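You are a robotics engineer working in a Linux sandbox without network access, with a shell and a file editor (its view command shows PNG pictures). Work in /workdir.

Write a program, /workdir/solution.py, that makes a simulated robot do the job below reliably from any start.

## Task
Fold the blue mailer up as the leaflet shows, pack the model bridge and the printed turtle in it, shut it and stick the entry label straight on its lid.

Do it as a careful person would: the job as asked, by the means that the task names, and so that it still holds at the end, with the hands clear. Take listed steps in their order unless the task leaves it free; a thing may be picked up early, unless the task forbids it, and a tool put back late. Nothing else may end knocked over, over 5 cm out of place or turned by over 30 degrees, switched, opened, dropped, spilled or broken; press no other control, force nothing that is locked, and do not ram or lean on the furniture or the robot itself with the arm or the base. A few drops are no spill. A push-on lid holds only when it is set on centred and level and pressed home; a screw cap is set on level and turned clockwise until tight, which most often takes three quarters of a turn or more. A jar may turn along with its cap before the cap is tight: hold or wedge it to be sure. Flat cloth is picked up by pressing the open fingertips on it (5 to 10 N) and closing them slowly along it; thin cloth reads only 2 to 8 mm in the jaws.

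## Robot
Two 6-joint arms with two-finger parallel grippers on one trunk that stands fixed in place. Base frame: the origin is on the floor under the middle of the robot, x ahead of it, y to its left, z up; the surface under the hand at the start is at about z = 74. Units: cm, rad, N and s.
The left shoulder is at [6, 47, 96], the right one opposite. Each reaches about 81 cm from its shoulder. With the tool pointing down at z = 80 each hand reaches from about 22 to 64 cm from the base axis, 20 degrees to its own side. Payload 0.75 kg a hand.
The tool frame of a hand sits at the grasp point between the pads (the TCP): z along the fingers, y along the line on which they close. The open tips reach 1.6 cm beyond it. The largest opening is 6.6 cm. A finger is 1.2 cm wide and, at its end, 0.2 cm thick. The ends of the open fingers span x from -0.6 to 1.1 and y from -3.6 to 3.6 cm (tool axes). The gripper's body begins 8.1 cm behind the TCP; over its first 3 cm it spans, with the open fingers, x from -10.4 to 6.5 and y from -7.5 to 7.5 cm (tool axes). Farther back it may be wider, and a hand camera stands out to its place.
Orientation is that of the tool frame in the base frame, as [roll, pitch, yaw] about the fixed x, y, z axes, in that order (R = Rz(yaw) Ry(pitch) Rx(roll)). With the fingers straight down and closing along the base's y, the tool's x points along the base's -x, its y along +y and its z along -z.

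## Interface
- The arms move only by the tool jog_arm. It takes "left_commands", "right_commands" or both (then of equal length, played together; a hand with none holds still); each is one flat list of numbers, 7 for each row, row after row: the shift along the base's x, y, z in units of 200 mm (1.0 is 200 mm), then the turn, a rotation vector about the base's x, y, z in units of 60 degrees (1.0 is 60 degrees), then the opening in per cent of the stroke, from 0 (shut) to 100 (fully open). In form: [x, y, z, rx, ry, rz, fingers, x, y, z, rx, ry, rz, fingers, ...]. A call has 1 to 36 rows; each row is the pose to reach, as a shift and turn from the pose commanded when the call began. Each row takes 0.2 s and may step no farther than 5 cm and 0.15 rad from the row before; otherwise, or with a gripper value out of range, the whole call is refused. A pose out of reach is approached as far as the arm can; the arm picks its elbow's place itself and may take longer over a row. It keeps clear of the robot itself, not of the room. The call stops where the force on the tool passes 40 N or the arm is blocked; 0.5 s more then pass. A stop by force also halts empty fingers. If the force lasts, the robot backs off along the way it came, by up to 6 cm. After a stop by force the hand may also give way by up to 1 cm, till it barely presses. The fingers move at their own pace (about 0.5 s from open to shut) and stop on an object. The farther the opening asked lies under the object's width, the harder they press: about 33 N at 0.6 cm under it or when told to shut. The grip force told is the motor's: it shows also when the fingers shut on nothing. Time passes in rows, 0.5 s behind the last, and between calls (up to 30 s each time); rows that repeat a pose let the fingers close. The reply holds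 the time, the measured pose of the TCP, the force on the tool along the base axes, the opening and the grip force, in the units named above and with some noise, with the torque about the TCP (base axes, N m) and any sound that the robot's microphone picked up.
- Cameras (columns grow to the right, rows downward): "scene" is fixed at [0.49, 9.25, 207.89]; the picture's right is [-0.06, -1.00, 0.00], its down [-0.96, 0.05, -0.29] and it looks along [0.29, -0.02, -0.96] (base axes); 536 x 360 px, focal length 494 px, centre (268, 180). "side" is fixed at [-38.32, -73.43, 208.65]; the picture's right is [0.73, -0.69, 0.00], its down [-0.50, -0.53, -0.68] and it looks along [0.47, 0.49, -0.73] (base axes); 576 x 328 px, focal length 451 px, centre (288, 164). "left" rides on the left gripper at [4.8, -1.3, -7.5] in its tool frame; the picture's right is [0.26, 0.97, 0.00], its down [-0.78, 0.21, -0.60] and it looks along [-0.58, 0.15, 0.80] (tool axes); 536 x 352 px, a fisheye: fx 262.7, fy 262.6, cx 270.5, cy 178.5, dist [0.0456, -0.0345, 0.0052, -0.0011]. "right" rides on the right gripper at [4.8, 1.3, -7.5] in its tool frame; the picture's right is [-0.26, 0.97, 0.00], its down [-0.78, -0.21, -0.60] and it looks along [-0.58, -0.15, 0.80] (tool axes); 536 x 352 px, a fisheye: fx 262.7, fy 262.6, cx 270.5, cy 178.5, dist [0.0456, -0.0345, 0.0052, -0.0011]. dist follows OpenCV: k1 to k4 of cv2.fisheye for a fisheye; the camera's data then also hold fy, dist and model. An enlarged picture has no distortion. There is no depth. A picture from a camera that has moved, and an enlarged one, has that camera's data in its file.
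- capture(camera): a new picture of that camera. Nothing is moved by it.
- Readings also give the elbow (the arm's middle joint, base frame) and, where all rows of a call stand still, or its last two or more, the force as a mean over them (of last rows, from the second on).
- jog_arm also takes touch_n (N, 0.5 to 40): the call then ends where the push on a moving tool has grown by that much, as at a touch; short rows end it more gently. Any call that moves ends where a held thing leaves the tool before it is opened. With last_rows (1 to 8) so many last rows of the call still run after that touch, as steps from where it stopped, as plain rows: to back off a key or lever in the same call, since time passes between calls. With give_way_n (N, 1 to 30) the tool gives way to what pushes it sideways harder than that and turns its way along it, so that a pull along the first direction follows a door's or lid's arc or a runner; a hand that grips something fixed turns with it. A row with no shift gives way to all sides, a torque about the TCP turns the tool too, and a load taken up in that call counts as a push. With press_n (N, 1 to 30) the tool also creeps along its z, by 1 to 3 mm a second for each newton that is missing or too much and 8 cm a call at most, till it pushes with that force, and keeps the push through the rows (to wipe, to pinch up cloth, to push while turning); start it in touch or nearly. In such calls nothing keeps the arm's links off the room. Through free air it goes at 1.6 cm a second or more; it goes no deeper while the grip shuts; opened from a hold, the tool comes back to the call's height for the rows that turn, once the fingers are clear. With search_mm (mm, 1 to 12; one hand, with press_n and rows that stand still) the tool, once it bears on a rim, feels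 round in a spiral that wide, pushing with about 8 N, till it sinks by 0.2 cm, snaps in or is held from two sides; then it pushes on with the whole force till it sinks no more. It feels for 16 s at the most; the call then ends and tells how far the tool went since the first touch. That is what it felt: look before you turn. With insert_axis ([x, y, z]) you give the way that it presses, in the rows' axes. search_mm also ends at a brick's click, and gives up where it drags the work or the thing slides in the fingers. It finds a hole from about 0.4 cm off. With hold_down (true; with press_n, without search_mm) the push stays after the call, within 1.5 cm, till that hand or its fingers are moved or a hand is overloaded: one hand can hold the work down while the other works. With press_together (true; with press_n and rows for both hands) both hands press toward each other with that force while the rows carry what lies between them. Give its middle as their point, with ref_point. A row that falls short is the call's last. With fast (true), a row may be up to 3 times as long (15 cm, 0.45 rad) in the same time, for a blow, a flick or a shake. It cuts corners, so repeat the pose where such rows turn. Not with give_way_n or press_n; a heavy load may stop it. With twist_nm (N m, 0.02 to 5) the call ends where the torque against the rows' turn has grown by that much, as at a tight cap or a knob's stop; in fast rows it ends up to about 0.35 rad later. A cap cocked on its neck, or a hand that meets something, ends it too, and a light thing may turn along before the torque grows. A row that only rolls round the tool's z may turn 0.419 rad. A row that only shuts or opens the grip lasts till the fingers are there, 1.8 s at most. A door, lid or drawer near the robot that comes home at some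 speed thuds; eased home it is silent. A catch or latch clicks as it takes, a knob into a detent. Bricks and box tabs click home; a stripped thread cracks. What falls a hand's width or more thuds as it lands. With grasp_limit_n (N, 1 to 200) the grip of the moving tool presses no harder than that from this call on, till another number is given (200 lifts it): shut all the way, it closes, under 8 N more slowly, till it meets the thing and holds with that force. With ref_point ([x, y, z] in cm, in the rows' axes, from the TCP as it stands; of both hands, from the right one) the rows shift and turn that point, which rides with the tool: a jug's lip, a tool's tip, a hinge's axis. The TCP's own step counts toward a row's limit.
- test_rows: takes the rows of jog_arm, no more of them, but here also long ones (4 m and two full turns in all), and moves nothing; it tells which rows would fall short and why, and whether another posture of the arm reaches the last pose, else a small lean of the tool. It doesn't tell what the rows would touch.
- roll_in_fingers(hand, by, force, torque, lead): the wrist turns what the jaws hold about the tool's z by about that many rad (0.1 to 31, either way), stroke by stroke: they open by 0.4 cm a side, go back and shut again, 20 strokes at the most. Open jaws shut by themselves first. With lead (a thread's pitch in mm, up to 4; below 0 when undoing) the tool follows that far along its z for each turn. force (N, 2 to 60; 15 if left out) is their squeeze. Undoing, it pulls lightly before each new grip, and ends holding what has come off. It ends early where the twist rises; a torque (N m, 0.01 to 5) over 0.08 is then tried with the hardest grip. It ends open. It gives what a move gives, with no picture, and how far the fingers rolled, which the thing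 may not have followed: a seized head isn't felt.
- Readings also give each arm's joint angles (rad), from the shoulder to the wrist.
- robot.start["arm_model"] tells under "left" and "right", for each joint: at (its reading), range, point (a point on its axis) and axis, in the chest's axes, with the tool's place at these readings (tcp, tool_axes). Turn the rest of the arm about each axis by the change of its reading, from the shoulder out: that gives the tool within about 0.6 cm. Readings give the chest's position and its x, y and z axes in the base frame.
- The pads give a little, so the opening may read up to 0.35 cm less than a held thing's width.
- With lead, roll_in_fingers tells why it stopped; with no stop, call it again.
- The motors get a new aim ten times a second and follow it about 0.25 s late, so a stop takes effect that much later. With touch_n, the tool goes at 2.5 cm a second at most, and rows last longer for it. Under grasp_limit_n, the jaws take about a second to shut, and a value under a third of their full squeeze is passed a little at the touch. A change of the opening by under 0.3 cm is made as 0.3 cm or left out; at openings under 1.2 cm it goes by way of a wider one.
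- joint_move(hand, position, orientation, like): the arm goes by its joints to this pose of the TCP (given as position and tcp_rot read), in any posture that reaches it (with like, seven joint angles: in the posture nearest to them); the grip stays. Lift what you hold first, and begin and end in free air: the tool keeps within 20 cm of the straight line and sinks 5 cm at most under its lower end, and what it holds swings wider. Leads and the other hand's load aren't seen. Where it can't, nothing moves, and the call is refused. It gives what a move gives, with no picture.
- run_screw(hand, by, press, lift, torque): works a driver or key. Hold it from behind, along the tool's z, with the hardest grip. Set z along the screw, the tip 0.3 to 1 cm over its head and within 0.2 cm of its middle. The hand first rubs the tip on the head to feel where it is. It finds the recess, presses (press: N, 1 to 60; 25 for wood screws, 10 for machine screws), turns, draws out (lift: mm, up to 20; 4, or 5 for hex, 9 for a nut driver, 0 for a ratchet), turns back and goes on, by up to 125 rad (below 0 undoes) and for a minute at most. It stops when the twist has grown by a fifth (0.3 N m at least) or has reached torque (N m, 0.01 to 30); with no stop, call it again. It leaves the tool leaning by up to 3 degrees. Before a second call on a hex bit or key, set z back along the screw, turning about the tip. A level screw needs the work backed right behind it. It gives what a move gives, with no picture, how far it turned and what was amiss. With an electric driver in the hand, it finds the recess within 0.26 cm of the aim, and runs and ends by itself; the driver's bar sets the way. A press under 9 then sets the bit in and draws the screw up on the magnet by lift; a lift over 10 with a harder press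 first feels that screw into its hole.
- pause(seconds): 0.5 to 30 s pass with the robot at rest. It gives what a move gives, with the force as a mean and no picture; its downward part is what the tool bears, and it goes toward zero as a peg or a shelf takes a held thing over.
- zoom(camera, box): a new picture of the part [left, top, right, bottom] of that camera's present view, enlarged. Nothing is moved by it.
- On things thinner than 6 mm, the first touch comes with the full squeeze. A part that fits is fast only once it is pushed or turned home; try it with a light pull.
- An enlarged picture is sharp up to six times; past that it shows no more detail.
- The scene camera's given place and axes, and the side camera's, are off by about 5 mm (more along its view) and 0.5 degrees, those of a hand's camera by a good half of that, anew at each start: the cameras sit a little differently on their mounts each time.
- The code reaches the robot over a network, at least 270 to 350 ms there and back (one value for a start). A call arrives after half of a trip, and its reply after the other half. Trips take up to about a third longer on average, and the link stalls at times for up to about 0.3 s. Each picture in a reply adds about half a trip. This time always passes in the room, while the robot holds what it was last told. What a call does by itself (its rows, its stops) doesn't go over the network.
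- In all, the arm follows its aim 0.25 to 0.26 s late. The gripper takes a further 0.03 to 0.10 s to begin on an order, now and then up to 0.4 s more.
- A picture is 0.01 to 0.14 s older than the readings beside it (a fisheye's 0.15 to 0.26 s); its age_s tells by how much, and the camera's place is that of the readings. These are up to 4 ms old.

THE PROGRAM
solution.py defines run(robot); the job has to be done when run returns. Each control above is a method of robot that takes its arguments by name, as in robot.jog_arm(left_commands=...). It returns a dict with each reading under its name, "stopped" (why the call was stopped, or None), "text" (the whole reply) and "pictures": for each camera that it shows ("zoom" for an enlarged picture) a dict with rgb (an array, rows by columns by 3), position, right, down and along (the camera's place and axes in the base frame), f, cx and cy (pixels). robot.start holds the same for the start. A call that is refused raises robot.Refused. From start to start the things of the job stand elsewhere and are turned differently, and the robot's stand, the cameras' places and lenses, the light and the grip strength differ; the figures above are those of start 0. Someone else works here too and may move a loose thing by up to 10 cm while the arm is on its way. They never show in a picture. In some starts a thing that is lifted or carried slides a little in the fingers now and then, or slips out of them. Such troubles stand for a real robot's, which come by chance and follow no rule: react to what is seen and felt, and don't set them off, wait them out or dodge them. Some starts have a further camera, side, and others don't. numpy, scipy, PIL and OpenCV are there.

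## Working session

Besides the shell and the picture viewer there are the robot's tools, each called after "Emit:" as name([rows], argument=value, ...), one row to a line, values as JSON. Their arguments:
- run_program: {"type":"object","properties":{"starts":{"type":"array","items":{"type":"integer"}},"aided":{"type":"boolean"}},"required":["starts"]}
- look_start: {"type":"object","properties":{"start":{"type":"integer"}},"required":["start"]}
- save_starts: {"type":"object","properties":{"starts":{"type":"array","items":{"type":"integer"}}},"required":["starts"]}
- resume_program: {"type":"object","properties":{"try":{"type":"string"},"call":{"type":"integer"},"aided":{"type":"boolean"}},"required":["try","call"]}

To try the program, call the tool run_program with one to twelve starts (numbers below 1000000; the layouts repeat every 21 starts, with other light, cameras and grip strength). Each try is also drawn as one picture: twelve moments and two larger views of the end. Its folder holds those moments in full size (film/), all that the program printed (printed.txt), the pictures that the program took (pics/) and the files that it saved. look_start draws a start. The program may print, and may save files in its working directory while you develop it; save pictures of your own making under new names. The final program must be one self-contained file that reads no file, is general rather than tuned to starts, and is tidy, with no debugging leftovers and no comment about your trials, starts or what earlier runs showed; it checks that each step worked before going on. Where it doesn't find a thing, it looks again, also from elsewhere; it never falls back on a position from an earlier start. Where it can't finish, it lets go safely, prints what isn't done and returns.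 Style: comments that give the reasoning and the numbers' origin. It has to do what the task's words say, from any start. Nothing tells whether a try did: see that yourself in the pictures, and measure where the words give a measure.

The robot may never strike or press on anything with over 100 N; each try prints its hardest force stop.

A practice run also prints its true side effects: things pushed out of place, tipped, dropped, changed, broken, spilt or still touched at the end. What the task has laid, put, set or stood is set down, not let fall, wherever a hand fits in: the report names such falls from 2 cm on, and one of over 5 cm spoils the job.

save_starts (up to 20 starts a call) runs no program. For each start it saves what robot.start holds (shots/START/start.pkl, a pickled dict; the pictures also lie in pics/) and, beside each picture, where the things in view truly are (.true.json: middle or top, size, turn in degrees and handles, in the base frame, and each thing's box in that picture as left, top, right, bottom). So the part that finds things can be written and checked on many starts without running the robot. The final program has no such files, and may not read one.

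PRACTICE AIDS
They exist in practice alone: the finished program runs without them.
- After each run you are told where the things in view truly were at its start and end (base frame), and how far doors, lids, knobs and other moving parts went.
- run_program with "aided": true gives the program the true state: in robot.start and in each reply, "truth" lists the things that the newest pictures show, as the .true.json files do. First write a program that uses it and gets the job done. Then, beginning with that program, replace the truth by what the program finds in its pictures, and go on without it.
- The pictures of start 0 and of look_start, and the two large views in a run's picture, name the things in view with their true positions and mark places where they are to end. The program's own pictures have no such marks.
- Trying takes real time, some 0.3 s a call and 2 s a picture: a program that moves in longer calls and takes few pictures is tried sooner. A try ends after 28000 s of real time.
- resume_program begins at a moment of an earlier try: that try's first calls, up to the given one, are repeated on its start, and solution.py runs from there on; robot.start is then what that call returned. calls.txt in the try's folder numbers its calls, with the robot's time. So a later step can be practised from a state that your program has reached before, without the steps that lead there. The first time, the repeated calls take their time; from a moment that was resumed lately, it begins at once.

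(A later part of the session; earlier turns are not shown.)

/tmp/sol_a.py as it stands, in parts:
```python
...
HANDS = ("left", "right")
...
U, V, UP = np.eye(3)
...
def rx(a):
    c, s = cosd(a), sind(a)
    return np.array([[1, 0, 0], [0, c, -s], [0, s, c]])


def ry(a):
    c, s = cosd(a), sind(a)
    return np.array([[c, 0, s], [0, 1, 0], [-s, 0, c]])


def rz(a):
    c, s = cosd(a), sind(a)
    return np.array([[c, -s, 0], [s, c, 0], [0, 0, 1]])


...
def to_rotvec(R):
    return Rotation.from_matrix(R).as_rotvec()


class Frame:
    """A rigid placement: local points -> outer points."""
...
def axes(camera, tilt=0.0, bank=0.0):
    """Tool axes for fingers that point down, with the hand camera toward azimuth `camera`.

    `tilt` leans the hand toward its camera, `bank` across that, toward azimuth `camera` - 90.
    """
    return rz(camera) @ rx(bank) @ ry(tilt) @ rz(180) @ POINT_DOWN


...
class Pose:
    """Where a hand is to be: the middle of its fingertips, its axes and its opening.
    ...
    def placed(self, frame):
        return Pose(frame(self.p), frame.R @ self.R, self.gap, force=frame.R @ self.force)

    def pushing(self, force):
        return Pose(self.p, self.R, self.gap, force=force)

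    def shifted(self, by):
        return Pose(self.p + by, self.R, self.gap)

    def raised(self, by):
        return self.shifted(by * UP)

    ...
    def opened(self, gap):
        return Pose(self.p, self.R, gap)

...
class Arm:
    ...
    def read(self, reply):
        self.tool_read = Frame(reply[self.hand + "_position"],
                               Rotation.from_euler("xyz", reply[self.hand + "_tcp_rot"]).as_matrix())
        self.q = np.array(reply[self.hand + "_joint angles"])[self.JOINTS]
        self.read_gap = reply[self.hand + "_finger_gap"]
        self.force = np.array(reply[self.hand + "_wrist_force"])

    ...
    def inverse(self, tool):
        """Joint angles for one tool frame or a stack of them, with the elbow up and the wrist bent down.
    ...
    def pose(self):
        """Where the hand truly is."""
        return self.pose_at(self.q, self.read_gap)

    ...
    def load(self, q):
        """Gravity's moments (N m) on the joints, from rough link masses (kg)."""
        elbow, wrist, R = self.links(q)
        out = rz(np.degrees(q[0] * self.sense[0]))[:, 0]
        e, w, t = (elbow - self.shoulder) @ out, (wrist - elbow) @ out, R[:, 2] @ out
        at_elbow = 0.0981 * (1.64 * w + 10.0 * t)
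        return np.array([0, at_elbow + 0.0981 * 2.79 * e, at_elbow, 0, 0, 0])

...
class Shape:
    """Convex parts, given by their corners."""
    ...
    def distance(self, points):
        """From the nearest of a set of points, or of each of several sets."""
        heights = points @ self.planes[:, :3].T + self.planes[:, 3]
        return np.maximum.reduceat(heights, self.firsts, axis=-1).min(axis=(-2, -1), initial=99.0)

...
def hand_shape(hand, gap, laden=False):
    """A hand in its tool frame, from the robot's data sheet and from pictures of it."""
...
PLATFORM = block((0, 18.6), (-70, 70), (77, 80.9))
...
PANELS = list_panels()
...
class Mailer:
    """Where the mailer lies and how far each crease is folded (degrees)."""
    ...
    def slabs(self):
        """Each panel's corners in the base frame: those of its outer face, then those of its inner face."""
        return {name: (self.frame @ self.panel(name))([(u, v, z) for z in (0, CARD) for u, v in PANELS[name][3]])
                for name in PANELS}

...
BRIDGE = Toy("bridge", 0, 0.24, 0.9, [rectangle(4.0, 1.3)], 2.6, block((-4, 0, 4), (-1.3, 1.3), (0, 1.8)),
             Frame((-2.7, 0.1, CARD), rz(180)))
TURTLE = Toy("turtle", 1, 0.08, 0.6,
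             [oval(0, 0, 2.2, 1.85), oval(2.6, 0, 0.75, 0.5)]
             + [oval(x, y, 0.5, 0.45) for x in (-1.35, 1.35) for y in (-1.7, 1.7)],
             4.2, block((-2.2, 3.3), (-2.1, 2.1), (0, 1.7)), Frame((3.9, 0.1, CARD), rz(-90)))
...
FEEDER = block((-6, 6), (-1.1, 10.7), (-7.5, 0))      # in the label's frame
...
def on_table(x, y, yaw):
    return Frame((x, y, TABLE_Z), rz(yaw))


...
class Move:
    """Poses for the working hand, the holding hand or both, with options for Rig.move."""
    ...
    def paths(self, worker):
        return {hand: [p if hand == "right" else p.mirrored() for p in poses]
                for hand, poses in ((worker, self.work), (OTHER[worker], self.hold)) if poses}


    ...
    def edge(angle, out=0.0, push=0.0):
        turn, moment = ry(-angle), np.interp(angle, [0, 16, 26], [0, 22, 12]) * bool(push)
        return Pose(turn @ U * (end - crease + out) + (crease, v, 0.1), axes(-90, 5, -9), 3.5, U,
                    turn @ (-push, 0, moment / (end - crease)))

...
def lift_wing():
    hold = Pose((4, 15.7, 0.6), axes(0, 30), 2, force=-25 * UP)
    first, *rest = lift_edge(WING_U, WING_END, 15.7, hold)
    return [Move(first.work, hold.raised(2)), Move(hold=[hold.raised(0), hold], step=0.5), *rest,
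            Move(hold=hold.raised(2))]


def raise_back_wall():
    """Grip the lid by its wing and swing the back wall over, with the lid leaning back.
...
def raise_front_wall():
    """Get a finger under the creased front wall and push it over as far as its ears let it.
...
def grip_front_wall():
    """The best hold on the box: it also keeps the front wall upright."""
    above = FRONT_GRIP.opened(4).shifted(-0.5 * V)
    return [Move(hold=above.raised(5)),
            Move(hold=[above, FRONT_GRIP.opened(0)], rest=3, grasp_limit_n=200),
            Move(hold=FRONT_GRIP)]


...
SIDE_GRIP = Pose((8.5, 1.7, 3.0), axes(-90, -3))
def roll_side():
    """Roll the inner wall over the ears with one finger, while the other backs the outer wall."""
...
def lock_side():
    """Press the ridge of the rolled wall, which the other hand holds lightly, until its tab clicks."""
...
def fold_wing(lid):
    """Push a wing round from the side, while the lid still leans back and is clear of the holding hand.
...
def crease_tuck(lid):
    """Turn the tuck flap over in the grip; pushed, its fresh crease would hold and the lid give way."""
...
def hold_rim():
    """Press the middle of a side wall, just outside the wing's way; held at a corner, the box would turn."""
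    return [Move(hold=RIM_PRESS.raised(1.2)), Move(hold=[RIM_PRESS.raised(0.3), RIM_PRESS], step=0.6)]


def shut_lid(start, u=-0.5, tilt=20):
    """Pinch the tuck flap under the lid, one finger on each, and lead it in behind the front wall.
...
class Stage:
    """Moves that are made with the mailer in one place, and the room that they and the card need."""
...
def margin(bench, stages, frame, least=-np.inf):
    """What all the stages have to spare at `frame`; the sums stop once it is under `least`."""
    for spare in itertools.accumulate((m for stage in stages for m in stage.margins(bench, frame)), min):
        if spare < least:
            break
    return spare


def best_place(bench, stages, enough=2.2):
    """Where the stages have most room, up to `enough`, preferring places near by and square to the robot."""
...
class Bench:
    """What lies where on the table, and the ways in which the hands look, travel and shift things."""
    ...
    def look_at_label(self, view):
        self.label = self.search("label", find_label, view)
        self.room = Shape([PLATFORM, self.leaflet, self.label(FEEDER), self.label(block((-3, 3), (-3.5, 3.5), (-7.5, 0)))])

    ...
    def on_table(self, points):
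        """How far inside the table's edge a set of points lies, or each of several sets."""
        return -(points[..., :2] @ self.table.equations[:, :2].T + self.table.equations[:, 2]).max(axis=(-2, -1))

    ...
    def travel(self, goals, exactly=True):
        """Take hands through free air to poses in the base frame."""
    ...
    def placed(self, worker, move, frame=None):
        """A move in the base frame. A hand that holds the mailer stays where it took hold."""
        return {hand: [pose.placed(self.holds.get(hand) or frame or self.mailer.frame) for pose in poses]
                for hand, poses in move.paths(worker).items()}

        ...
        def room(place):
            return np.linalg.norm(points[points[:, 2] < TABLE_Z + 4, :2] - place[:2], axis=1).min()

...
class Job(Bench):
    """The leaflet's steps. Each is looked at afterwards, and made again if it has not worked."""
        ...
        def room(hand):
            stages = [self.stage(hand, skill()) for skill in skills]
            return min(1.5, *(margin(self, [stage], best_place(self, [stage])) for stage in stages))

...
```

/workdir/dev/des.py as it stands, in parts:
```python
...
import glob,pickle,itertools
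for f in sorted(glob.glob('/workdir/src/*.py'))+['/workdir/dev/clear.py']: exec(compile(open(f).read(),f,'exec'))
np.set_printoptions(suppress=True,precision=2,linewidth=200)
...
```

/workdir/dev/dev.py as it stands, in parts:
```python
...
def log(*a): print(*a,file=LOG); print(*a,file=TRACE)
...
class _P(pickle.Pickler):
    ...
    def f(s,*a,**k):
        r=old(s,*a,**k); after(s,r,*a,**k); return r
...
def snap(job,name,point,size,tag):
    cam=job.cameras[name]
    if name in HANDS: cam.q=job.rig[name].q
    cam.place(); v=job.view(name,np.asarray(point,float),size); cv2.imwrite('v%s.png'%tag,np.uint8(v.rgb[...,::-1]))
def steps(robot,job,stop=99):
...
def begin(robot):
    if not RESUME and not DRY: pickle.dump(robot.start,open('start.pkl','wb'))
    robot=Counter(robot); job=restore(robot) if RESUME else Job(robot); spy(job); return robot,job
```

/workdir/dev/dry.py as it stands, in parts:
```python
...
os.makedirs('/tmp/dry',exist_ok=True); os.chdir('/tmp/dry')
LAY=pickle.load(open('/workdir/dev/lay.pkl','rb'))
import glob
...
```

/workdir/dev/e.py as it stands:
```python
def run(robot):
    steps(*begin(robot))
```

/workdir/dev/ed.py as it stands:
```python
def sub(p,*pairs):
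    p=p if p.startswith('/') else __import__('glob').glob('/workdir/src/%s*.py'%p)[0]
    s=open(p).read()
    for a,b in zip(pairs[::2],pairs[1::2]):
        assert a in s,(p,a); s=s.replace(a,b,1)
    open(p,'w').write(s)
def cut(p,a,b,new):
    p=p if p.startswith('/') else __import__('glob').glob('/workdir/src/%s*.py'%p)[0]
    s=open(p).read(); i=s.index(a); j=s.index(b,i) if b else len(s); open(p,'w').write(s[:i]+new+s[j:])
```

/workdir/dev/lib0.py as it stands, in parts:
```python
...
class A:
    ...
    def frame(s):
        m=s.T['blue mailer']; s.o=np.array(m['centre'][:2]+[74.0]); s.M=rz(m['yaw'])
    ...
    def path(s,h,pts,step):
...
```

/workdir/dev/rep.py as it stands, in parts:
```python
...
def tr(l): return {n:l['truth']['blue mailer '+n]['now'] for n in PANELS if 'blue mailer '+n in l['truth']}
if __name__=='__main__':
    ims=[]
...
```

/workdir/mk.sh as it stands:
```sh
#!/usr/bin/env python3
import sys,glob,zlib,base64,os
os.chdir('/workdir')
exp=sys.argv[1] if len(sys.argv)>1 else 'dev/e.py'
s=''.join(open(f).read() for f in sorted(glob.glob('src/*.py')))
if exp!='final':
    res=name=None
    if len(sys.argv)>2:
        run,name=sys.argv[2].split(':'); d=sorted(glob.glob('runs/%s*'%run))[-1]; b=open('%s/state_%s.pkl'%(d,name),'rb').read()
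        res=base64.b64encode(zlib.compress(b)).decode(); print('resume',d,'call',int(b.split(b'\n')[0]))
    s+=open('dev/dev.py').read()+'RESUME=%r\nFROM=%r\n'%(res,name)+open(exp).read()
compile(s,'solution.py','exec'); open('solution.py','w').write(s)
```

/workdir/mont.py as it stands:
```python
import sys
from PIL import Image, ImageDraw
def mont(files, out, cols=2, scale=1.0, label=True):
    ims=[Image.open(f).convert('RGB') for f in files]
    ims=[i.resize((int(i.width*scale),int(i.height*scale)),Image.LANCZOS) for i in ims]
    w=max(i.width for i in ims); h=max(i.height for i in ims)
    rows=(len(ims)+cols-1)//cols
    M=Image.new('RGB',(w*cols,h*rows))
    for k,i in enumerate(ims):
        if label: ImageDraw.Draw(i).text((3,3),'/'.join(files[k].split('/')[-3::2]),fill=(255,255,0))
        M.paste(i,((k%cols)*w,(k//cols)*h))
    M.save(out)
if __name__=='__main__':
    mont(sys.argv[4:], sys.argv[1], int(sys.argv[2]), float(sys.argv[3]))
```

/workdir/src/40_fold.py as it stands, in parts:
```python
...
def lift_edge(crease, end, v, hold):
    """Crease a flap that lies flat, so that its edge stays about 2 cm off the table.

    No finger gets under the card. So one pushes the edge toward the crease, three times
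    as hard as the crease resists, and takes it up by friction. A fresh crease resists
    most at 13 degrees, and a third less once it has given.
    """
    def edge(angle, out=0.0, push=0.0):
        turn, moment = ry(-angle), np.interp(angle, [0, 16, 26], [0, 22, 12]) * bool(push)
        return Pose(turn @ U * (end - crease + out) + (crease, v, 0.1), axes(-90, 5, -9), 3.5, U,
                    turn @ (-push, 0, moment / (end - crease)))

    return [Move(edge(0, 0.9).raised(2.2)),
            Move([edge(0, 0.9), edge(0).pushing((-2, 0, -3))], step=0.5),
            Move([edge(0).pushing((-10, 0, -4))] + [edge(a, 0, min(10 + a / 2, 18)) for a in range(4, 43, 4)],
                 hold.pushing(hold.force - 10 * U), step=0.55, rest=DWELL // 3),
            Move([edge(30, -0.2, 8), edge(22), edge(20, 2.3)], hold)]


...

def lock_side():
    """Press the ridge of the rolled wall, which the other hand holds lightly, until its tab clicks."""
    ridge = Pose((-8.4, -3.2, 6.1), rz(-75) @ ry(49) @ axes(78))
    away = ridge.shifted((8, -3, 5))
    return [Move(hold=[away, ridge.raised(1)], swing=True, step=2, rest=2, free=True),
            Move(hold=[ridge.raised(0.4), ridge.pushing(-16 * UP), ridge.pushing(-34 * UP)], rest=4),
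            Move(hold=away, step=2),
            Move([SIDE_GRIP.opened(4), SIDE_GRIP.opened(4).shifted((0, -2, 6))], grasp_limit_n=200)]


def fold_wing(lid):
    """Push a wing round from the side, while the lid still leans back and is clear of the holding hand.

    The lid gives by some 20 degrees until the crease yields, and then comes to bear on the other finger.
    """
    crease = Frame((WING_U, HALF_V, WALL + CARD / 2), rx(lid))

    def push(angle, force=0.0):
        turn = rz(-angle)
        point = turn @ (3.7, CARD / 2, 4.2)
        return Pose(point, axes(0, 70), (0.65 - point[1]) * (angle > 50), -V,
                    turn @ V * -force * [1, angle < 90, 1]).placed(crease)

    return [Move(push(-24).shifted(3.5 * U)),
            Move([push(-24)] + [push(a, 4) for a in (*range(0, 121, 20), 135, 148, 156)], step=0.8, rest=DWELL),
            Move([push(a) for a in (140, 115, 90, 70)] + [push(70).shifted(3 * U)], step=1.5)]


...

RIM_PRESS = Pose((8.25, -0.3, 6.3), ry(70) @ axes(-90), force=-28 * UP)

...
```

View /tmp/a.png

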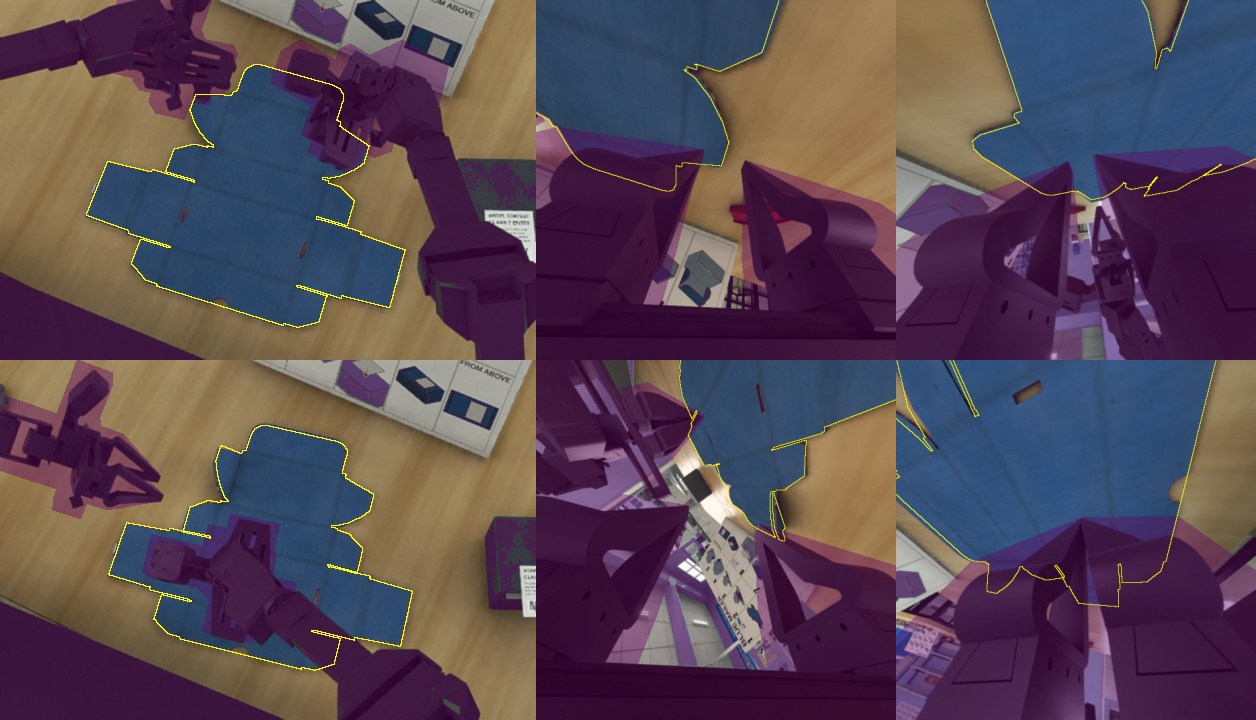

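```bash
cd /workdir && cat dev/des.py | head -90; cat > /tmp/p.py <<'E'
import pickle,numpy as np,cv2
L=pickle.load(open('/workdir/dev/lay.pkl','rb'))
exec(''.join(open(f).read() for f in sorted(__import__('glob').glob('/workdir/src/*.py'))))
ims=[]
for k in range(21):
    l=L[k]; im=np.full((200,280,3),255,np.uint8)
    P=lambda p:np.int32(np.c_[140-2*np.asarray(p)[:,1],210-2*np.asarray(p)[:,0]])
    def H(p,c): cv2.fillConvexPoly(im,cv2.convexHull(P(p)),c)
    H(l['table'],(170,210,240)); H(PLATFORM,(60,60,60)); H(l['leaflet'],(150,150,150)); H(on_table(*l['label'])(FEEDER),(30,30,30))
    for s in Mailer(on_table(*l['blank'])).slabs.values(): H(s,(200,100,30))
    for t,c in((BRIDGE,(0,0,255)),(TURTLE,(0,160,0))): H(on_table(*l[t.name])(t.bulk),c)
    cv2.putText(im,str(k),(3,15),0,.5,(0,0,0)); ims.append(im)
ims+=[ims[0]*0]*4
cv2.imwrite('/tmp/a.png',np.vstack([np.hstack(ims[i:i+5]) for i in range(0,25,5)]))
E
python3 /tmp/p.py
```

```text
# design sandbox: from des import *
import glob,pickle,itertools
for f in sorted(glob.glob('/workdir/src/*.py'))+['/workdir/dev/clear.py']: exec(compile(open(f).read(),f,'exec'))
np.set_printoptions(suppress=True,precision=2,linewidth=200)
S=pickle.load(open('/workdir/shots/12/start.pkl','rb')); ARM={h:Arm(h,S) for h in HANDS}
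F0=Frame((41.5,0,74),rz(-90))
PLAT={'platform':hull(_box((-20,18.2),(-70,70),(60,80.5)))}
def W(**k):
    names={''.join(w[0] for w in n.split()):n for n in PANELS}; names['lid']='lid'
    return {names[a]:v for a,v in k.items()}
def H(pose,hand='right',F=F0):
    p=(pose if hand=='right' else pose.mirrored()).placed(F); q=ARM[hand].angles_for(p); return arm_hulls(ARM[hand],q,p.gap),q
def gaps(pose,folds,skip=(),other=None,F=F0,lim=2.5):
    h,q=H(pose,F=F); M={k:v for k,v in mailer_hulls(Mailer(F,folds)).items()}
    L=[x for x in nearest(h,{**M,**PLAT},lim) if not('fing' in x[1] and any(s in x[2] for s in skip))]
    L+=[(round(float(v[2][:,2].min()-74),1),p,'table') for p,v in h.items() if 'fing' not in p]
    if other is not None: L+=[(d,a,'O'+b) for d,a,b in nearest(h,H(other,'left',F)[0],lim)]
    return sorted(L),q
def pic(items,out='/tmp/a.png',F=F0,px=260):
    from PIL import Image
    I=[draw(F,[(mailer_hulls(Mailer(F,f)),(60,100,230)),(H(r,F=F)[0],(40,180,60))]+([(H(l,'left',F)[0],(230,60,60))] if l else []),px=px) for r,l,f in items]
    I+=[I[0]*0]*(len(I)%2); Image.fromarray(np.vstack([np.hstack(I[i:i+2]) for i in range(0,len(I),2)])).save(out)
def search(fn,grid,top=6):
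    out=[]
    for g in itertools.product(*grid):
        try: r=[gaps(*a) for a in fn(*g)]
        except OutOfReach: continue
        out.append((min(x[0][0] for x in r),g,round(min(x[1][4] for x in r),2),round(max(abs(x[1][5]) for x in r),2)))
    for o in sorted(out,reverse=True)[:top]: print(*o)
def hh(work,hold):
    """gap between a right worker pose and a (mirrored) holder pose"""
    h=hold.mirrored(); return hand_shape('left',round(h.gap)).gap(hand_shape('right',round(work.gap)),h.tool.inv()@work.tool)
def works(moves): return [p for m in moves for p in m.work]
PL=Shape([PLATFORM])
def okay(poses,hand,F):
    try: return all(clearance(ARM[hand],ARM[hand].angles_for((p if hand=='right' else p.mirrored()).placed(F)),p.gap,PL)>.8 for p in poses)
    except OutOfReach: return False
def region(work,hold,yaw=-90,xs=range(46,27,-3),ys=range(15,-16,-3)):
    return [''.join('#' if okay(hold,'left',F) and okay(work,'right',F) else '.' for y in ys for F in [Frame((x,y,74),rz(yaw))]) for x in xs]
def regions(**k):
    R={n:region(*v) for n,v in k.items()}; print('   '+' '.join(n.ljust(11) for n in R))
    for i,x in enumerate(range(46,27,-3)): print(x,*[r[i] for r in R.values()])
# ---- fast optimiser
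from functools import lru_cache
@lru_cache(maxsize=None)
def card(folds,skip=()):
    M=Mailer(Frame(),dict(folds)); return Shape([np.r_[M.corners(n,0),M.corners(n,CARD)] for n in PANELS if not any(s in n for s in skip)])
@lru_cache(maxsize=None)
def body(hand):
    y=1.3*SIDE[hand]; return np.vstack([block((-3.3,2.8),(-7.5,7.5),(-10.3,-7.7)),block((3,6.5),(y-2,y+2),(-10.5,-6.8)),block((-11.6,-3),(-2.3,2.3),(-13.8,-9.2)),block((-3.5,3.5),(-3.5,3.5),(-23,-10)),block((-3.05,3.05),(-3.5,3.5),(-4.5,-7.5))])
def M_(p,hand): return p if hand=='right' else p.mirrored()
def cg(p,hand,folds,skip=()):
    """clearance of a pose (own-side convention) from card and table"""
    p=M_(p,hand); return min(card(tuple(folds.items()),tuple(skip)).gap(hand_shape(hand,round(p.gap*2)/2),p.tool),p.tool(body(hand))[:,2].min())
def h2(r,l):
    l=l.mirrored(); return hand_shape('left',round(l.gap)).gap(hand_shape('right',round(r.gap)),l.tool.inv()@r.tool)
FS=[Frame((x,y,74),rz(-90+a)) for x,y,a in((41.5,2,3),(38.5,-2,-3),(41.5,-2,-3),(38.5,2,3))]
def jm(p,hand,Fs=FS):
    """joint margin in 0.1 rad, or cm of reach / platform"""
    A=ARM[hand]; m=9
    for F in Fs:
        T=M_(p,hand).placed(F).tool; far=A.upper+A.fore-.7-np.linalg.norm(T.p-A.reach*T.R[:,2]-A.shoulder)
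        if far<=0: return far-1
        q=A.inverse(T)[0]; m=min(m,far,10*(q[4]-.15),10*(q-A.range[:,0]-.1).min(),10*(A.range[:,1]-q-.1).min(),PL.distance(np.r_[T(hand_shape(hand,3).points[::3])])-.7)
    return m
def opt(fn,bounds,n=900,seed=0,cap=2.,x0=None):
    """fn(**params) -> dict of margins; maximise the smallest"""
    rng=np.random.default_rng(seed); K=list(bounds); B=np.array([bounds[k] for k in K],float); pop=[]
    def ev(x):
        r=fn(**dict(zip(K,x))); v=np.minimum(np.array(list(r.values()),float),cap); return (-np.log(np.exp(-4*v).sum())/4,tuple(x),r)
    if x0: pop.append(ev(np.array([x0[k] for k in K],float)))
    for i in range(n):
        if i<n//5: x=rng.uniform(B[:,0],B[:,1])
        else:
            top=np.array([p[1] for p in pop[:max(3,int(20*(1-i/n)))]]); a,b,c=top[rng.integers(len(top),size=3)]
            x=np.clip(a+.6*(b-c)+rng.normal(size=len(K))*(B[:,1]-B[:,0])*.08*(1.1-i/n),B[:,0],B[:,1])
        pop.append(ev(x)); pop.sort(key=lambda p:-p[0]); del pop[30:]
    s,x,r=pop[0]; print(' '.join('%s=%.1f'%kv for kv in zip(K,x)),'|',' '.join('%s %.1f'%kv for kv in r.items()),flush=True); return dict(zip(K,x))
def opts(fn,bounds,n=900,seeds=4,**k):
    import multiprocessing as mp
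    P=[mp.Process(target=opt,args=(fn,bounds,n,s),kwargs=k) for s in range(seeds)]; [p.start() for p in P]; [p.join() for p in P]
def rep(name,poses,hand,folds,skip,other=None):
    print(name)
    for i,p in enumerate(poses):
        f=folds[i] if isinstance(folds,list) else folds
        print('  ',np.round(p.p,1),'g%.1f card %.1f joint %.1f'%(p.gap,cg(p,hand,f,skip),jm(p,hand)),'hh %.1f'%(h2(p,other) if hand=='right' else h2(other,p)) if other else '')
def holds(moves): return [p for m in moves for p in m.hold]
BOX=W(bw=90,fw=90,lbe=90,rbe=90,lfe=90,rfe=90,row=90,rwt=90,riw=90,low=90,lwt=90,liw=90)
```

View /tmp/a.png

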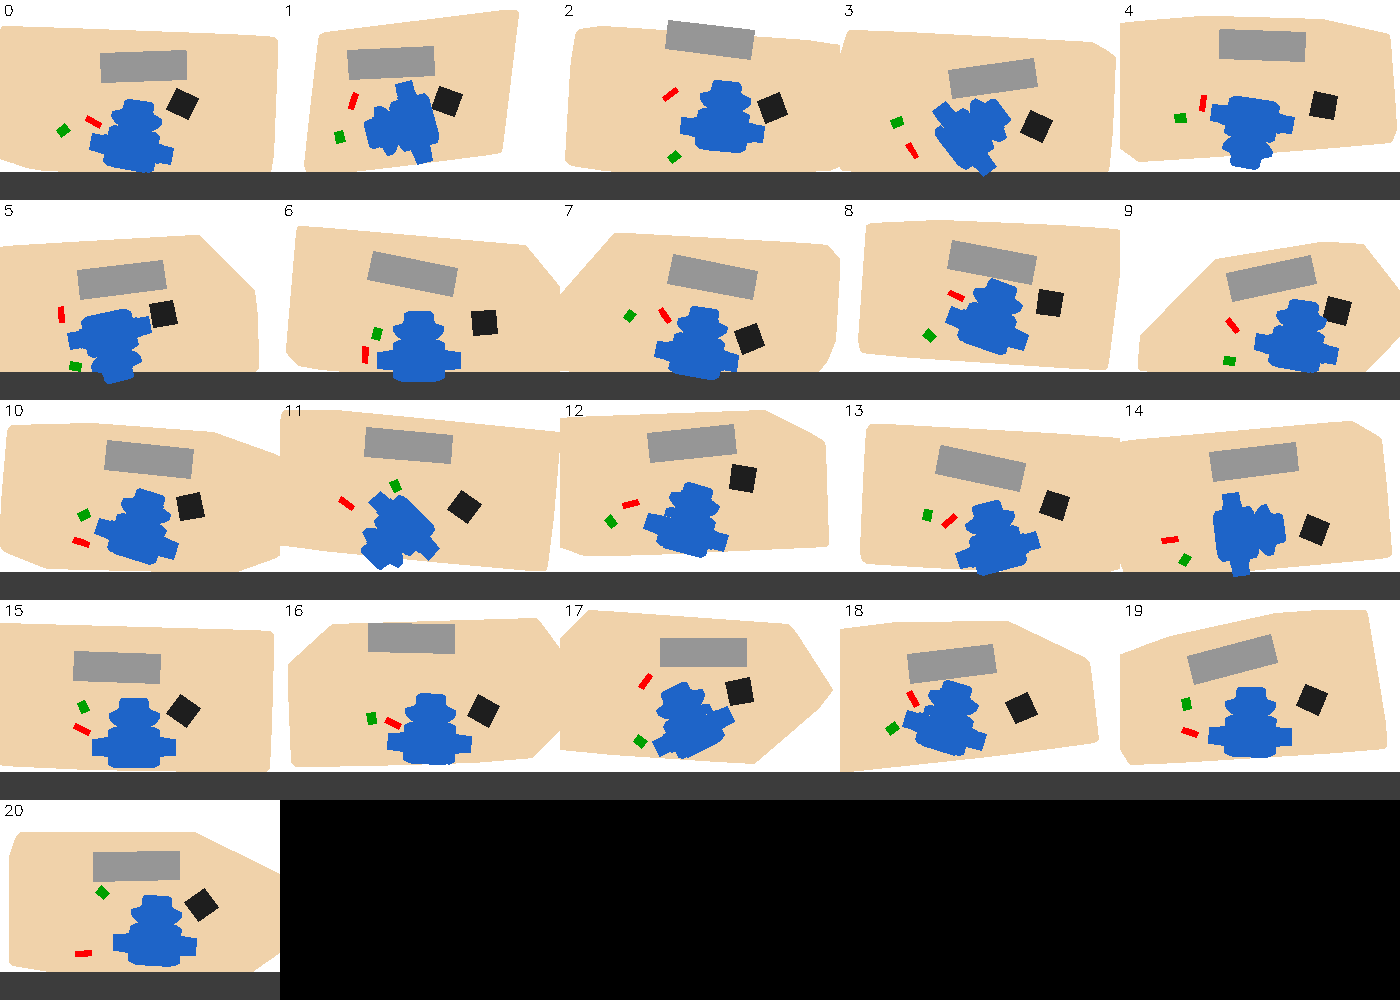

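```bash
cd /workdir && cp -r src /tmp/src_074 && python3 - <<'E'
import sys; sys.path.insert(0,'dev')
from ed import *
cut('40','def lock_side():','def fold_wing','''def lock_side():
    """Press the ridge of the rolled wall, which the other hand holds lightly, until its tab clicks.

    That takes some 25 N, with which a fingertip would pierce the ridge; so the fingers' flank does it.
    """
    ridge = Pose((-10.1, -1.9, 6.0), rz(-45) @ ry(58) @ axes(90))
    away = ridge.shifted((8, -3, 4))
    return [Move(hold=[away, ridge.raised(1.2)], swing=True, step=2, rest=2, free=True),
            Move(hold=[ridge.raised(0.4), ridge.pushing(-16 * UP), ridge.pushing(-34 * UP)], rest=4),
            Move(hold=[ridge.raised(1.2), away], step=2),
            Move([SIDE_GRIP.opened(4), SIDE_GRIP.opened(4).shifted((0, -2, 6))], grasp_limit_n=200)]


''')
sub('40','RIM_PRESS = Pose((8.25, -0.3, 6.3), ry(70) @ axes(-90), force=-28 * UP)','RIM_PRESS = Pose((8.35, 0, 6.3), ry(70) @ axes(-90), force=-19 * UP)',
'Move([edge(30, -0.2, 8), edge(22), edge(20, 2.3)], hold)]','''Move([edge(30, -0.2, 8), edge(22), edge(20, 2.3)], hold),
            Move(edge(20, 2.3).shifted((4, 0.5, 0)), step=2)]      # from here its camera sees the flap's slope''')
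E
cat > dev/reg.py <<'E'
import glob,pickle,sys,time
exec(''.join(open(f).read() for f in sorted(glob.glob('/workdir/src/*.py'))))
np.set_printoptions(suppress=True,precision=1,linewidth=200)
LAY=pickle.load(open('/workdir/dev/lay.pkl','rb'))
def W(**k):
    names={''.join(w[0] for w in n.split()):n for n in PANELS}; names['lid']='lid'
    return {names[a]:v for a,v in k.items()}
def bench(k):
    class R: start=pickle.load(open(f'/workdir/shots/{k}/start.pkl','rb'))
    b=Job(R); l=LAY[k]; b.table=ConvexHull(l['table']); b.leaflet=l['leaflet']; b.search=lambda *a:on_table(*l['label'])@Frame((0,0,7.5)); b.look_at_label(None); b.mailer=Mailer(on_table(36,3,-90)); return b
BW=W(bw=88,lid=-52,lbe=-45,rbe=-45,fw=15); WL={**BW,**W(fw=88)}; BOX=W(bw=90,fw=90,lbe=90,rbe=90,lfe=90,rfe=90,row=90,rwt=90,riw=90,low=90,lwt=90,liw=90,lid=-55)
def stages():
    g=grip_front_wall(); S={'wing':('left',lift_wing(),{}),'back':('left',raise_back_wall(),{}),'wingR':('right',lift_wing(),{}),'backR':('right',raise_back_wall(),{})}
    for h in HANDS:
        c=h[0].upper(); S['front'+c]=(h,raise_front_wall(),BW)
        for n,f in(('be',fold_back_ear),('fe',fold_front_ear),('lift',lift_side),('raise',raise_side)): S[n+c]=(h,g+f(),WL)
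        S['roll'+c]=(h,g+roll_side()+lock_side(),WL); S['w'+c]=(h,g+fold_wing(-55),BOX)
    S['tuck']=('right',g+crease_tuck(-57),BOX); S['shut']=('right',hold_rim()+shut_lid(-55),BOX)
    return S
def why(b,worker,moves,F,top=6):
    out={}
    for i,m in enumerate(moves):
        for h,ps in m.paths(worker).items():
            for j,p in enumerate(ps):
                T=p.placed(F).tool; a=b.rig[h]; q,sp=a.inverse(T); st=np.minimum(q-a.range[:,0],a.range[:,1]-q); pts=T(hand_shape(h,round(p.gap)).points)
                c={'reach':sp-.7,'j%d'%st.argmin():10*(st.min()-.06),'sing':10*(q[4]-.1)}
                for n,part in zip(('plat','leaf','feed','label'),b.room.parts): c[n]=SH(part).distance(pts)-.4
                for n,v in c.items():
                    k=('W' if h==worker else 'H')+n
                    if v<out.get(k,(9,))[0]: out[k]=(v,i,j)
    return ' '.join('%s%.1f@%d.%d'%(k,*v) for k,v in sorted(out.items(),key=lambda kv:kv[1])[:top] if v[0]<2.2)
_S={}
def SH(p):
    k=p.tobytes()
    if k not in _S: _S[k]=Shape([p])
    return _S[k]
def fs(F): return '(%.0f %.0f %.0f)'%(*F.p[:2],F.yaw)
def report(name,spec,ks,verbose=True):
    st=Stage(*spec); o=[]
    for k in ks:
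        b=B(k); F=best_place(b,[st]); m=margin(b,[st],F); o.append(m)
        if verbose and m<2: print('  ',name,k,fs(F),'%.1f'%m,why(b,*spec[:2],F),flush=True)
    if not verbose: print(name,np.minimum(o,2.2),flush=True)
B=functools.lru_cache(None)(bench)
if __name__=='__main__':
    ks=[int(a) for a in sys.argv[1:] if a.isdigit()] or range(21); ns=[a for a in sys.argv[1:] if not a.isdigit()]
    for n,spec in stages().items():
        if not ns or n in ns: report(n,spec,ks)
E
export OMP_NUM_THREADS=1; time python3 dev/reg.py 5 3 > /tmp/r1 & python3 dev/reg.py 9 7 0 12 > /tmp/r2; wait; cat /tmp/r1 /tmp/r2
```

```text
   wing 5 (25 10 -90) 1.6 Hfeed1.5@1.0 Hj11.6@1.0
   back 5 (30 8 -80) 0.7 Hplat0.6@1.0 Wplat0.7@8.6 Wleaf0.9@1.1 Hj11.6@6.0 Wj52.0@7.4
   back 3 (30 6 -90) 0.7 Hplat0.7@6.0 Hj11.7@6.0 Wleaf1.8@1.4
   backR 5 (42 -6 -100) -0.7 Wfeed-1.6@7.10 Wlabel-1.6@8.6 Hfeed-0.1@6.0 Hj1-0.0@6.0 Hreach0.2@5.1 Hlabel0.6@6.0
   backR 3 (30 4 -90) 0.7 Hplat0.7@6.0 Wleaf1.1@1.0 Wfeed1.2@10.1 Wlabel1.5@12.0 Wj11.5@2.0
   frontL 5 (41 12 -120) 0.2 Hlabel0.2@1.0 Wj50.3@1.0 Hsing0.6@1.0 Hfeed0.7@1.0 Wplat1.1@1.0 Wsing1.9@1.0
   beL 5 (30 -6 -90) 0.9 Hplat1.0@1.0 Wsing1.4@4.4 Wplat2.1@5.0
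   rollL 5 (34 8 -95) 1.2 Hplat0.9@7.1 Hj11.4@8.1 Hsing1.8@1.0
   frontR 5 (38 8 -100) -0.3 Wplat-1.0@1.0 Wj10.6@2.0
   frontR 3 (43 3 -90) 1.9 Wj11.9@2.13
   beR 5 (33 -10 -85) 0.3 Wsing0.4@5.2 Wfeed1.0@4.0 Hplat1.3@1.0 Hsing1.7@1.0
   raiseR 5 (34 14 -90) 1.9 Wlabel1.9@4.3
   raiseR 3 (35 14 -95) 1.7 Wlabel1.4@4.0 Wsing1.9@4.0
   rollR 5 (36 10 -115) 1.8 Wsing1.8@4.0 Wj11.8@5.9 Hj31.8@8.1
   tuck 5 (30 -16 -90) 0.9 Hplat0.9@1.0 Wfeed1.1@4.0
   tuck 3 (30 12 -95) 1.3 Hplat1.3@1.0 Wj11.4@4.0 Wj31.5@5.7 Wfeed1.8@6.3
   wing 12 (36 -2 -90) 1.4 Hfeed1.4@1.0 Hj11.6@1.0 Wj11.7@2.1
   back 9 (29 6 -90) 0.7 Hplat0.2@1.0 Wleaf1.3@1.4 Hj11.8@6.0
   back 7 (34 6 -85) 1.4 Hj11.4@6.0 Hplat1.4@1.0
   wingR 12 (36 2 -90) 1.5 Hj11.6@1.0 Wj11.7@2.1 Wlabel2.0@5.0
   backR 9 (30 2 -90) 0.7 Hplat0.7@6.0 Wj12.0@2.0
   backR 7 (30 9 -95) 0.7 Hplat0.7@6.0 Wleaf0.9@1.0 Wfeed1.4@8.6 Wj11.5@1.4
   backR 0 (29 15 -95) 0.2 Hplat-0.1@1.0 Wj10.2@1.4 Wfeed0.4@0.0 Wlabel1.4@0.0 Wplat1.4@8.6 Wj32.0@8.6
   backR 12 (36 15 -105) -0.0 Wfeed-0.0@1.0 Wj30.1@8.6 Wj10.2@1.4 Wlabel1.6@1.0 Wsing1.8@3.8
   rollL 7 (37 8 -85) 1.9 Hj11.9@8.1 Hplat2.1@7.0
   frontR 0 (41 3 -100) 1.7 Wplat1.7@1.0 Wj12.0@2.0
   beR 7 (35 10 -85) 1.9 Wj11.9@4.0 Wfeed2.0@4.1
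   beR 0 (31 14 -90) 1.3 Hplat1.3@1.0 Wlabel1.6@3.0 Wfeed1.6@3.0 Wj11.6@4.9
   beR 12 (38 9 -100) 1.9 Wsing1.9@4.3 Wj11.9@4.9 Wlabel2.0@4.0
   raiseR 7 (40 8 -70) 1.6 Hsing1.6@0.0 Wfeed1.8@4.1 Wreach2.1@4.11
   wR 7 (38 3 -90) 1.1 Wleaf0.8@3.0 Wj11.1@4.10 Wfeed1.3@3.0
   tuck 7 (36 0 -90) 0.9 Wfeed0.7@3.0 Wj10.9@4.0 Wleaf1.4@4.0
   tuck 12 (39 -14 -105) 1.8 Wlabel1.5@4.0 Wfeed2.0@4.0 Hj12.0@1.1
real	0m12.002s
user	0m11.843s
sys	0m0.044s
```

```bash
cd /workdir && cat > dev/x.py <<'E'
def run(robot):
    robot,job=begin(robot); s=job
    old=Bench.perform; n=[0]
    def perf(self,w,moves,frame=None):
        for m in moves:
            old(self,w,[m],frame)
            if frame is not None:
                n[0]+=1; snap(s,'right',s.rig['right'].pose.p,14,'%02dr'%n[0]); t=robot.fresh.get('entry label'); log(n[0],t and {k:t[k] for k in('centre','yaw','tilt')})
    Bench.perform=perf
    if not steps(robot,job): return
    snap(s,'scene',s.mailer.frame((0,0,6)),18,'99'); log(robot.fresh.get('entry label'),robot.fresh.get('blue mailer lid'))
    a=s.rig['right']; F=on_table(0,-5,-90); s.travel({'right':Pose((0,36,22),axes(-45)).placed(F)}); out=[]
    for az in(-90,-60,-30,0,30,60,90):
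      for lean in(-10,0,12,25):
        for side in(0,25):
          for z in(-3,-1.5,0,1.5):
            rows=[];Ts=[]
            for x in np.linspace(37.5,20,36):
                T=Pose((0,x,z),rx(lean)@ry(side)@axes(az)).placed(F).tool; Ts.append((T.p,T.R))
                rows+=[float(v) for v in(*(T.p-a.command.p)/20,*to_rotvec(T.R@a.command.R.T)/np.radians(60),0)]
            out.append((az,lean,side,z,Ts,robot.test_rows(right_commands=rows)['text']))
    pickle.dump(out,open('probe.pkl','wb')); log(a.gap,out[3][-1][:600])
E
./mk.sh dev/x.py 070_start12:10
```

```text
resume runs/070_start12 call 396
```

Emit:
resume_program(try="070_start12", call=396, aided=true)

```text
start 12: the program ran to its end; ended at 1138 s after 296 calls; force stops 0; side effects: none; picture: runs/075_start12/film.png
truly, at the start (base frame, cm): blue mailer middle [38.9, 7.0, 74.1], turned -106.0 degrees; model bridge middle [53.2, 34.7, 74.9], turned 105.0 degrees; blue mailer inside top [39.3, 6.9, 74.3], turned -106.0 degrees; printed turtle middle [43.7, 44.1, 74.8], turned 39.0 degrees; entry label middle [61.0, -20.6, 81.5], turned -99.0 degrees; blue mailer left inner wall middle [43.9, 24.3, 74.1], turned to -0.0 degrees (shut 90.0, open 0.0); blue mailer left wall top middle [43.1, 21.3, 74.1], turned to -0.0 degrees (shut 90.0, open 0.0); blue mailer left front ear middle [34.8, 19.1, 74.1], turned to -0.0 degrees (shut 90.0, open 0.0); blue mailer right front ear middle [28.9, -1.0, 74.1], turned to -0.0 degrees (shut 90.0, open 0.0); blue mailer left outer wall middle [42.2, 18.2, 74.1], turned to -0.0 degrees (shut 90.0, open 0.0); blue mailer right outer wall middle [35.6, -4.2, 74.1], turned to -0.0 degrees (shut 90.0, open 0.0); blue mailer right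 wall top middle [34.7, -7.3, 74.1], turned to -0.0 degrees (shut 90.0, open 0.0); blue mailer right inner wall middle [33.9, -10.3, 74.1], turned to -0.0 degrees (shut 90.0, open 0.0); blue mailer front wall middle [31.7, 9.1, 74.1], turned to 0.0 degrees (shut 90.0, open 0.0); blue mailer right back ear middle [43.0, -5.1, 74.1], turned to 0.0 degrees (shut 90.0, open 0.0); blue mailer left back ear middle [48.9, 15.0, 74.1], turned to 0.0 degrees (shut 90.0, open 0.0)
truly, at the end (base frame, cm): blue mailer middle [38.9, -4.1, 74.1], turned -92.0 degrees; model bridge middle [39.1, -1.3, 75.2], turned -90.0 degrees; blue mailer inside top [39.3, -4.1, 74.3], turned -92.0 degrees; printed turtle middle [38.2, -7.6, 75.1], turned 177.0 degrees; entry label middle [38.9, -6.3, 79.8], turned -92.0 degrees; blue mailer lid middle [38.9, -4.1, 79.6], turned to 91.5 degrees (shut 90.0, open 0.0); blue mailer right wall top middle [38.6, -12.6, 79.8], turned to 94.2 degrees (shut 90.0, open 0.0); blue mailer left wall top middle [39.1, 4.4, 79.8], turned to 93.6 degrees (shut 90.0, open 0.0); blue mailer front wall middle [34.2, -4.0, 77.0], turned to 89.1 degrees (shut 90.0, open 0.0); blue mailer tuck flap middle [34.5, -4.0, 76.9], turned to 88.0 degrees (shut 90.0, open 0.0); blue mailer right lid wing middle [38.8, -11.8, 77.6], turned to 89.7 degrees (shut 90.0, open 0.0); blue mailer back wall middle [43.4, -4.2, 77.0], turned to 91.3 degrees (shut 90.0, open 0.0); blue mailer right inner wall middle [38.6, -12.2, 77.0], turned to 85.1 degrees (shut 90.0, open 0.0); blue mailer left lid wing middle [39.2, 3.6, 77.6], turned to 88.9 degrees (shut 90.0, open 0.0); blue mailer right front ear middle [36.0, -12.5, 76.9], turned to 89.4 degrees (shut 90.0, open 0.0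); blue mailer right outer wall middle [38.6, -12.9, 77.0], turned to 89.5 degrees (shut 90.0, open 0.0)
truly, parts that move: blue mailer left inner wall turns from 90 (shut) to 0 (open) degrees: -0 at the start, -0 to 85.7 on the way, 85.7 at the end; blue mailer left wall top turns from 90 (shut) to 0 (open) degrees: -0 at the start, -0 to 93.9 on the way, 93.6 at the end; blue mailer left front ear turns from 90 (shut) to 0 (open) degrees: -0 at the start, -0 to 89.4 on the way, 89.4 at the end; blue mailer right front ear turns from 90 (shut) to 0 (open) degrees: -0 at the start, -0 to 89.4 on the way, 89.4 at the end; blue mailer left outer wall turns from 90 (shut) to 0 (open) degrees: -0 at the start, -0 to 89.5 on the way, 89.5 at the end; blue mailer right outer wall turns from 90 (shut) to 0 (open) degrees: -0 at the start, -0 to 89.5 on the way, 89.5 at the end; blue mailer right wall top turns from 90 (shut) to 0 (open) degrees: -0 at the start, -0 to 94.3 on the way, 94.2 at the end; blue mailer right inner wall turns from 90 (shut) to 0 (open) degrees: -0 at the start, -0 to 85.1 on the way, 85.1 at the end
```

```bash
cd /workdir; D=$(ls -d runs/* | tail -1); cat $D/log.txt; grep -A12 'l 419' $D/trace.txt | cut -c1-160; python3 mont.py /tmp/a.png 4 0.6 $D/v*.png
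```

```text
  slide 403 (39.0 -4.5 -90) got (38.3 -4.7 -93)
  slide 410 (39.0 -4.5 -90) got (39.0 -4.5 -90)
  L 431 (39.1 -4.2 -91) a0.98 e(0.1 0.0 -0) lid=91 tf=88
== 11: call 431, 956 s sim, 120 real
1 {'centre': [61.0, -20.6, 81.5], 'yaw': -99.0, 'tilt': 0}
2 {'centre': [61.1, -20.6, 81.9], 'yaw': -99.0, 'tilt': 0}
3 {'centre': [54.9, -20.0, 82.8], 'yaw': -98.0, 'tilt': 21}
4 {'centre': [39.1, -6.3, 80.3], 'yaw': -91.0, 'tilt': 6}
5 {'centre': [39.1, -6.3, 80.4], 'yaw': -91.0, 'tilt': 6}
6 {'centre': [39.1, -6.3, 80.3], 'yaw': -91.0, 'tilt': 2}
7 {'centre': [39.1, -6.3, 80.4], 'yaw': -92.0, 'tilt': 3}
8 {'centre': [38.9, -6.3, 79.8], 'yaw': -92.0, 'tilt': 3}
9 {'centre': [38.9, -6.3, 79.8], 'yaw': -92.0, 'tilt': 3}
== 12: call 466, 1054 s sim, 251 real
{'name': 'entry label', 'centre': [38.9, -6.3, 79.8], 'size': [6.0, 7.0, 0.0], 'yaw': -92.0, 'tilt': 3, 'foot_top_z': [79.6, 80.0]} None
0.0 every row is in reach
  l 419 (39.2 -4.4 -90) a0.98 e(0.0 0.1 1)
    m 420 perform l [-8.4  0.   7.5] e[ 0.1 -0.1 -0.1] F[-2 -4  3] g0.0
    m 421 perform l [-8.3  0.   6.3] e[-0.2 -0.1 -0.3] F[ 1 -1 15] g0.0
    m 422 perform l [-8.3  0.   6.3] e[-0.2 -0.2 -0.3] F[ 0 -2 15] g0.0 | r [-0.5 -2.1 13.7] e[-0.3 -0.5 -0.2] F[0 1 1] g6.6
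    m 423 perform l [-8.3  0.   6.3] e[-0.2 -0.2 -0.3] F[ 1 -1 14] g0.0 | r [-0.5 -1.4  8.9] e[ 0.3  0.3 -0. ] F[-7  4  0] g6.3
    m 424 perform l [-8.3  0.   6.3] e[-0.2 -0.2 -0.3] F[ 0 -1 15] g0.0 | r [-0.5 -0.9  8.4] e[ 0.2  0.1 -0.1] F[-6  3 -1] g4.3
    m 425 perform l [-8.3  0.   6.3] e[-0.2 -0.2 -0.3] F[ 0 -1 14] g0.0 | r [-0.5 -1.3  6.7] e[0.1 0.3 0.1] F[ 0 -2  6] g4.7
    m 426 perform l [-8.3  0.   6.3] e[-0.2 -0.2 -0.3] F[-1 -1 14] g0.0 | r [-0.5 -3.6  6.3] e[ 0.6  0.4 -0.5] F[2 2 6] g4.2
    m 427 perform l [-8.3  0.   6.3] e[-0.2 -0.2 -0.3] F[-1 -1 13] g0.0 | r [-0.5 -3.3  6.1] e[ 0.3 -0.3 -0.4] F[ 4 -2 14] g0.0
    m 428 perform l [-11.2  -0.    8.3] e[-0.  -0.1 -0. ] F[ 4  5 -6] g0.0 | r [-0.5 -3.3  6.1] e[ 0.3 -0.3 -0.4] F[ 3 -3 13] g0.0
    m 429 perform r [-0.5 -3.3 11. ] e[-0.  0. -0.] F[-1  1 -4] g0.0
    m 430 travel l [-54.3 -12.5  22. ] e[-0.1 -0.2  0. ] F[-1  4  0] g0.0 | r [ 45.7 -11.9  22. ] e[-0.1 -0.1  0.1] F[ 0  1 -4] g0.0
  L 431 (39.1 -4.2 -91) a0.98 e(0.1 0.0 -0) lid=91 tf=88
```

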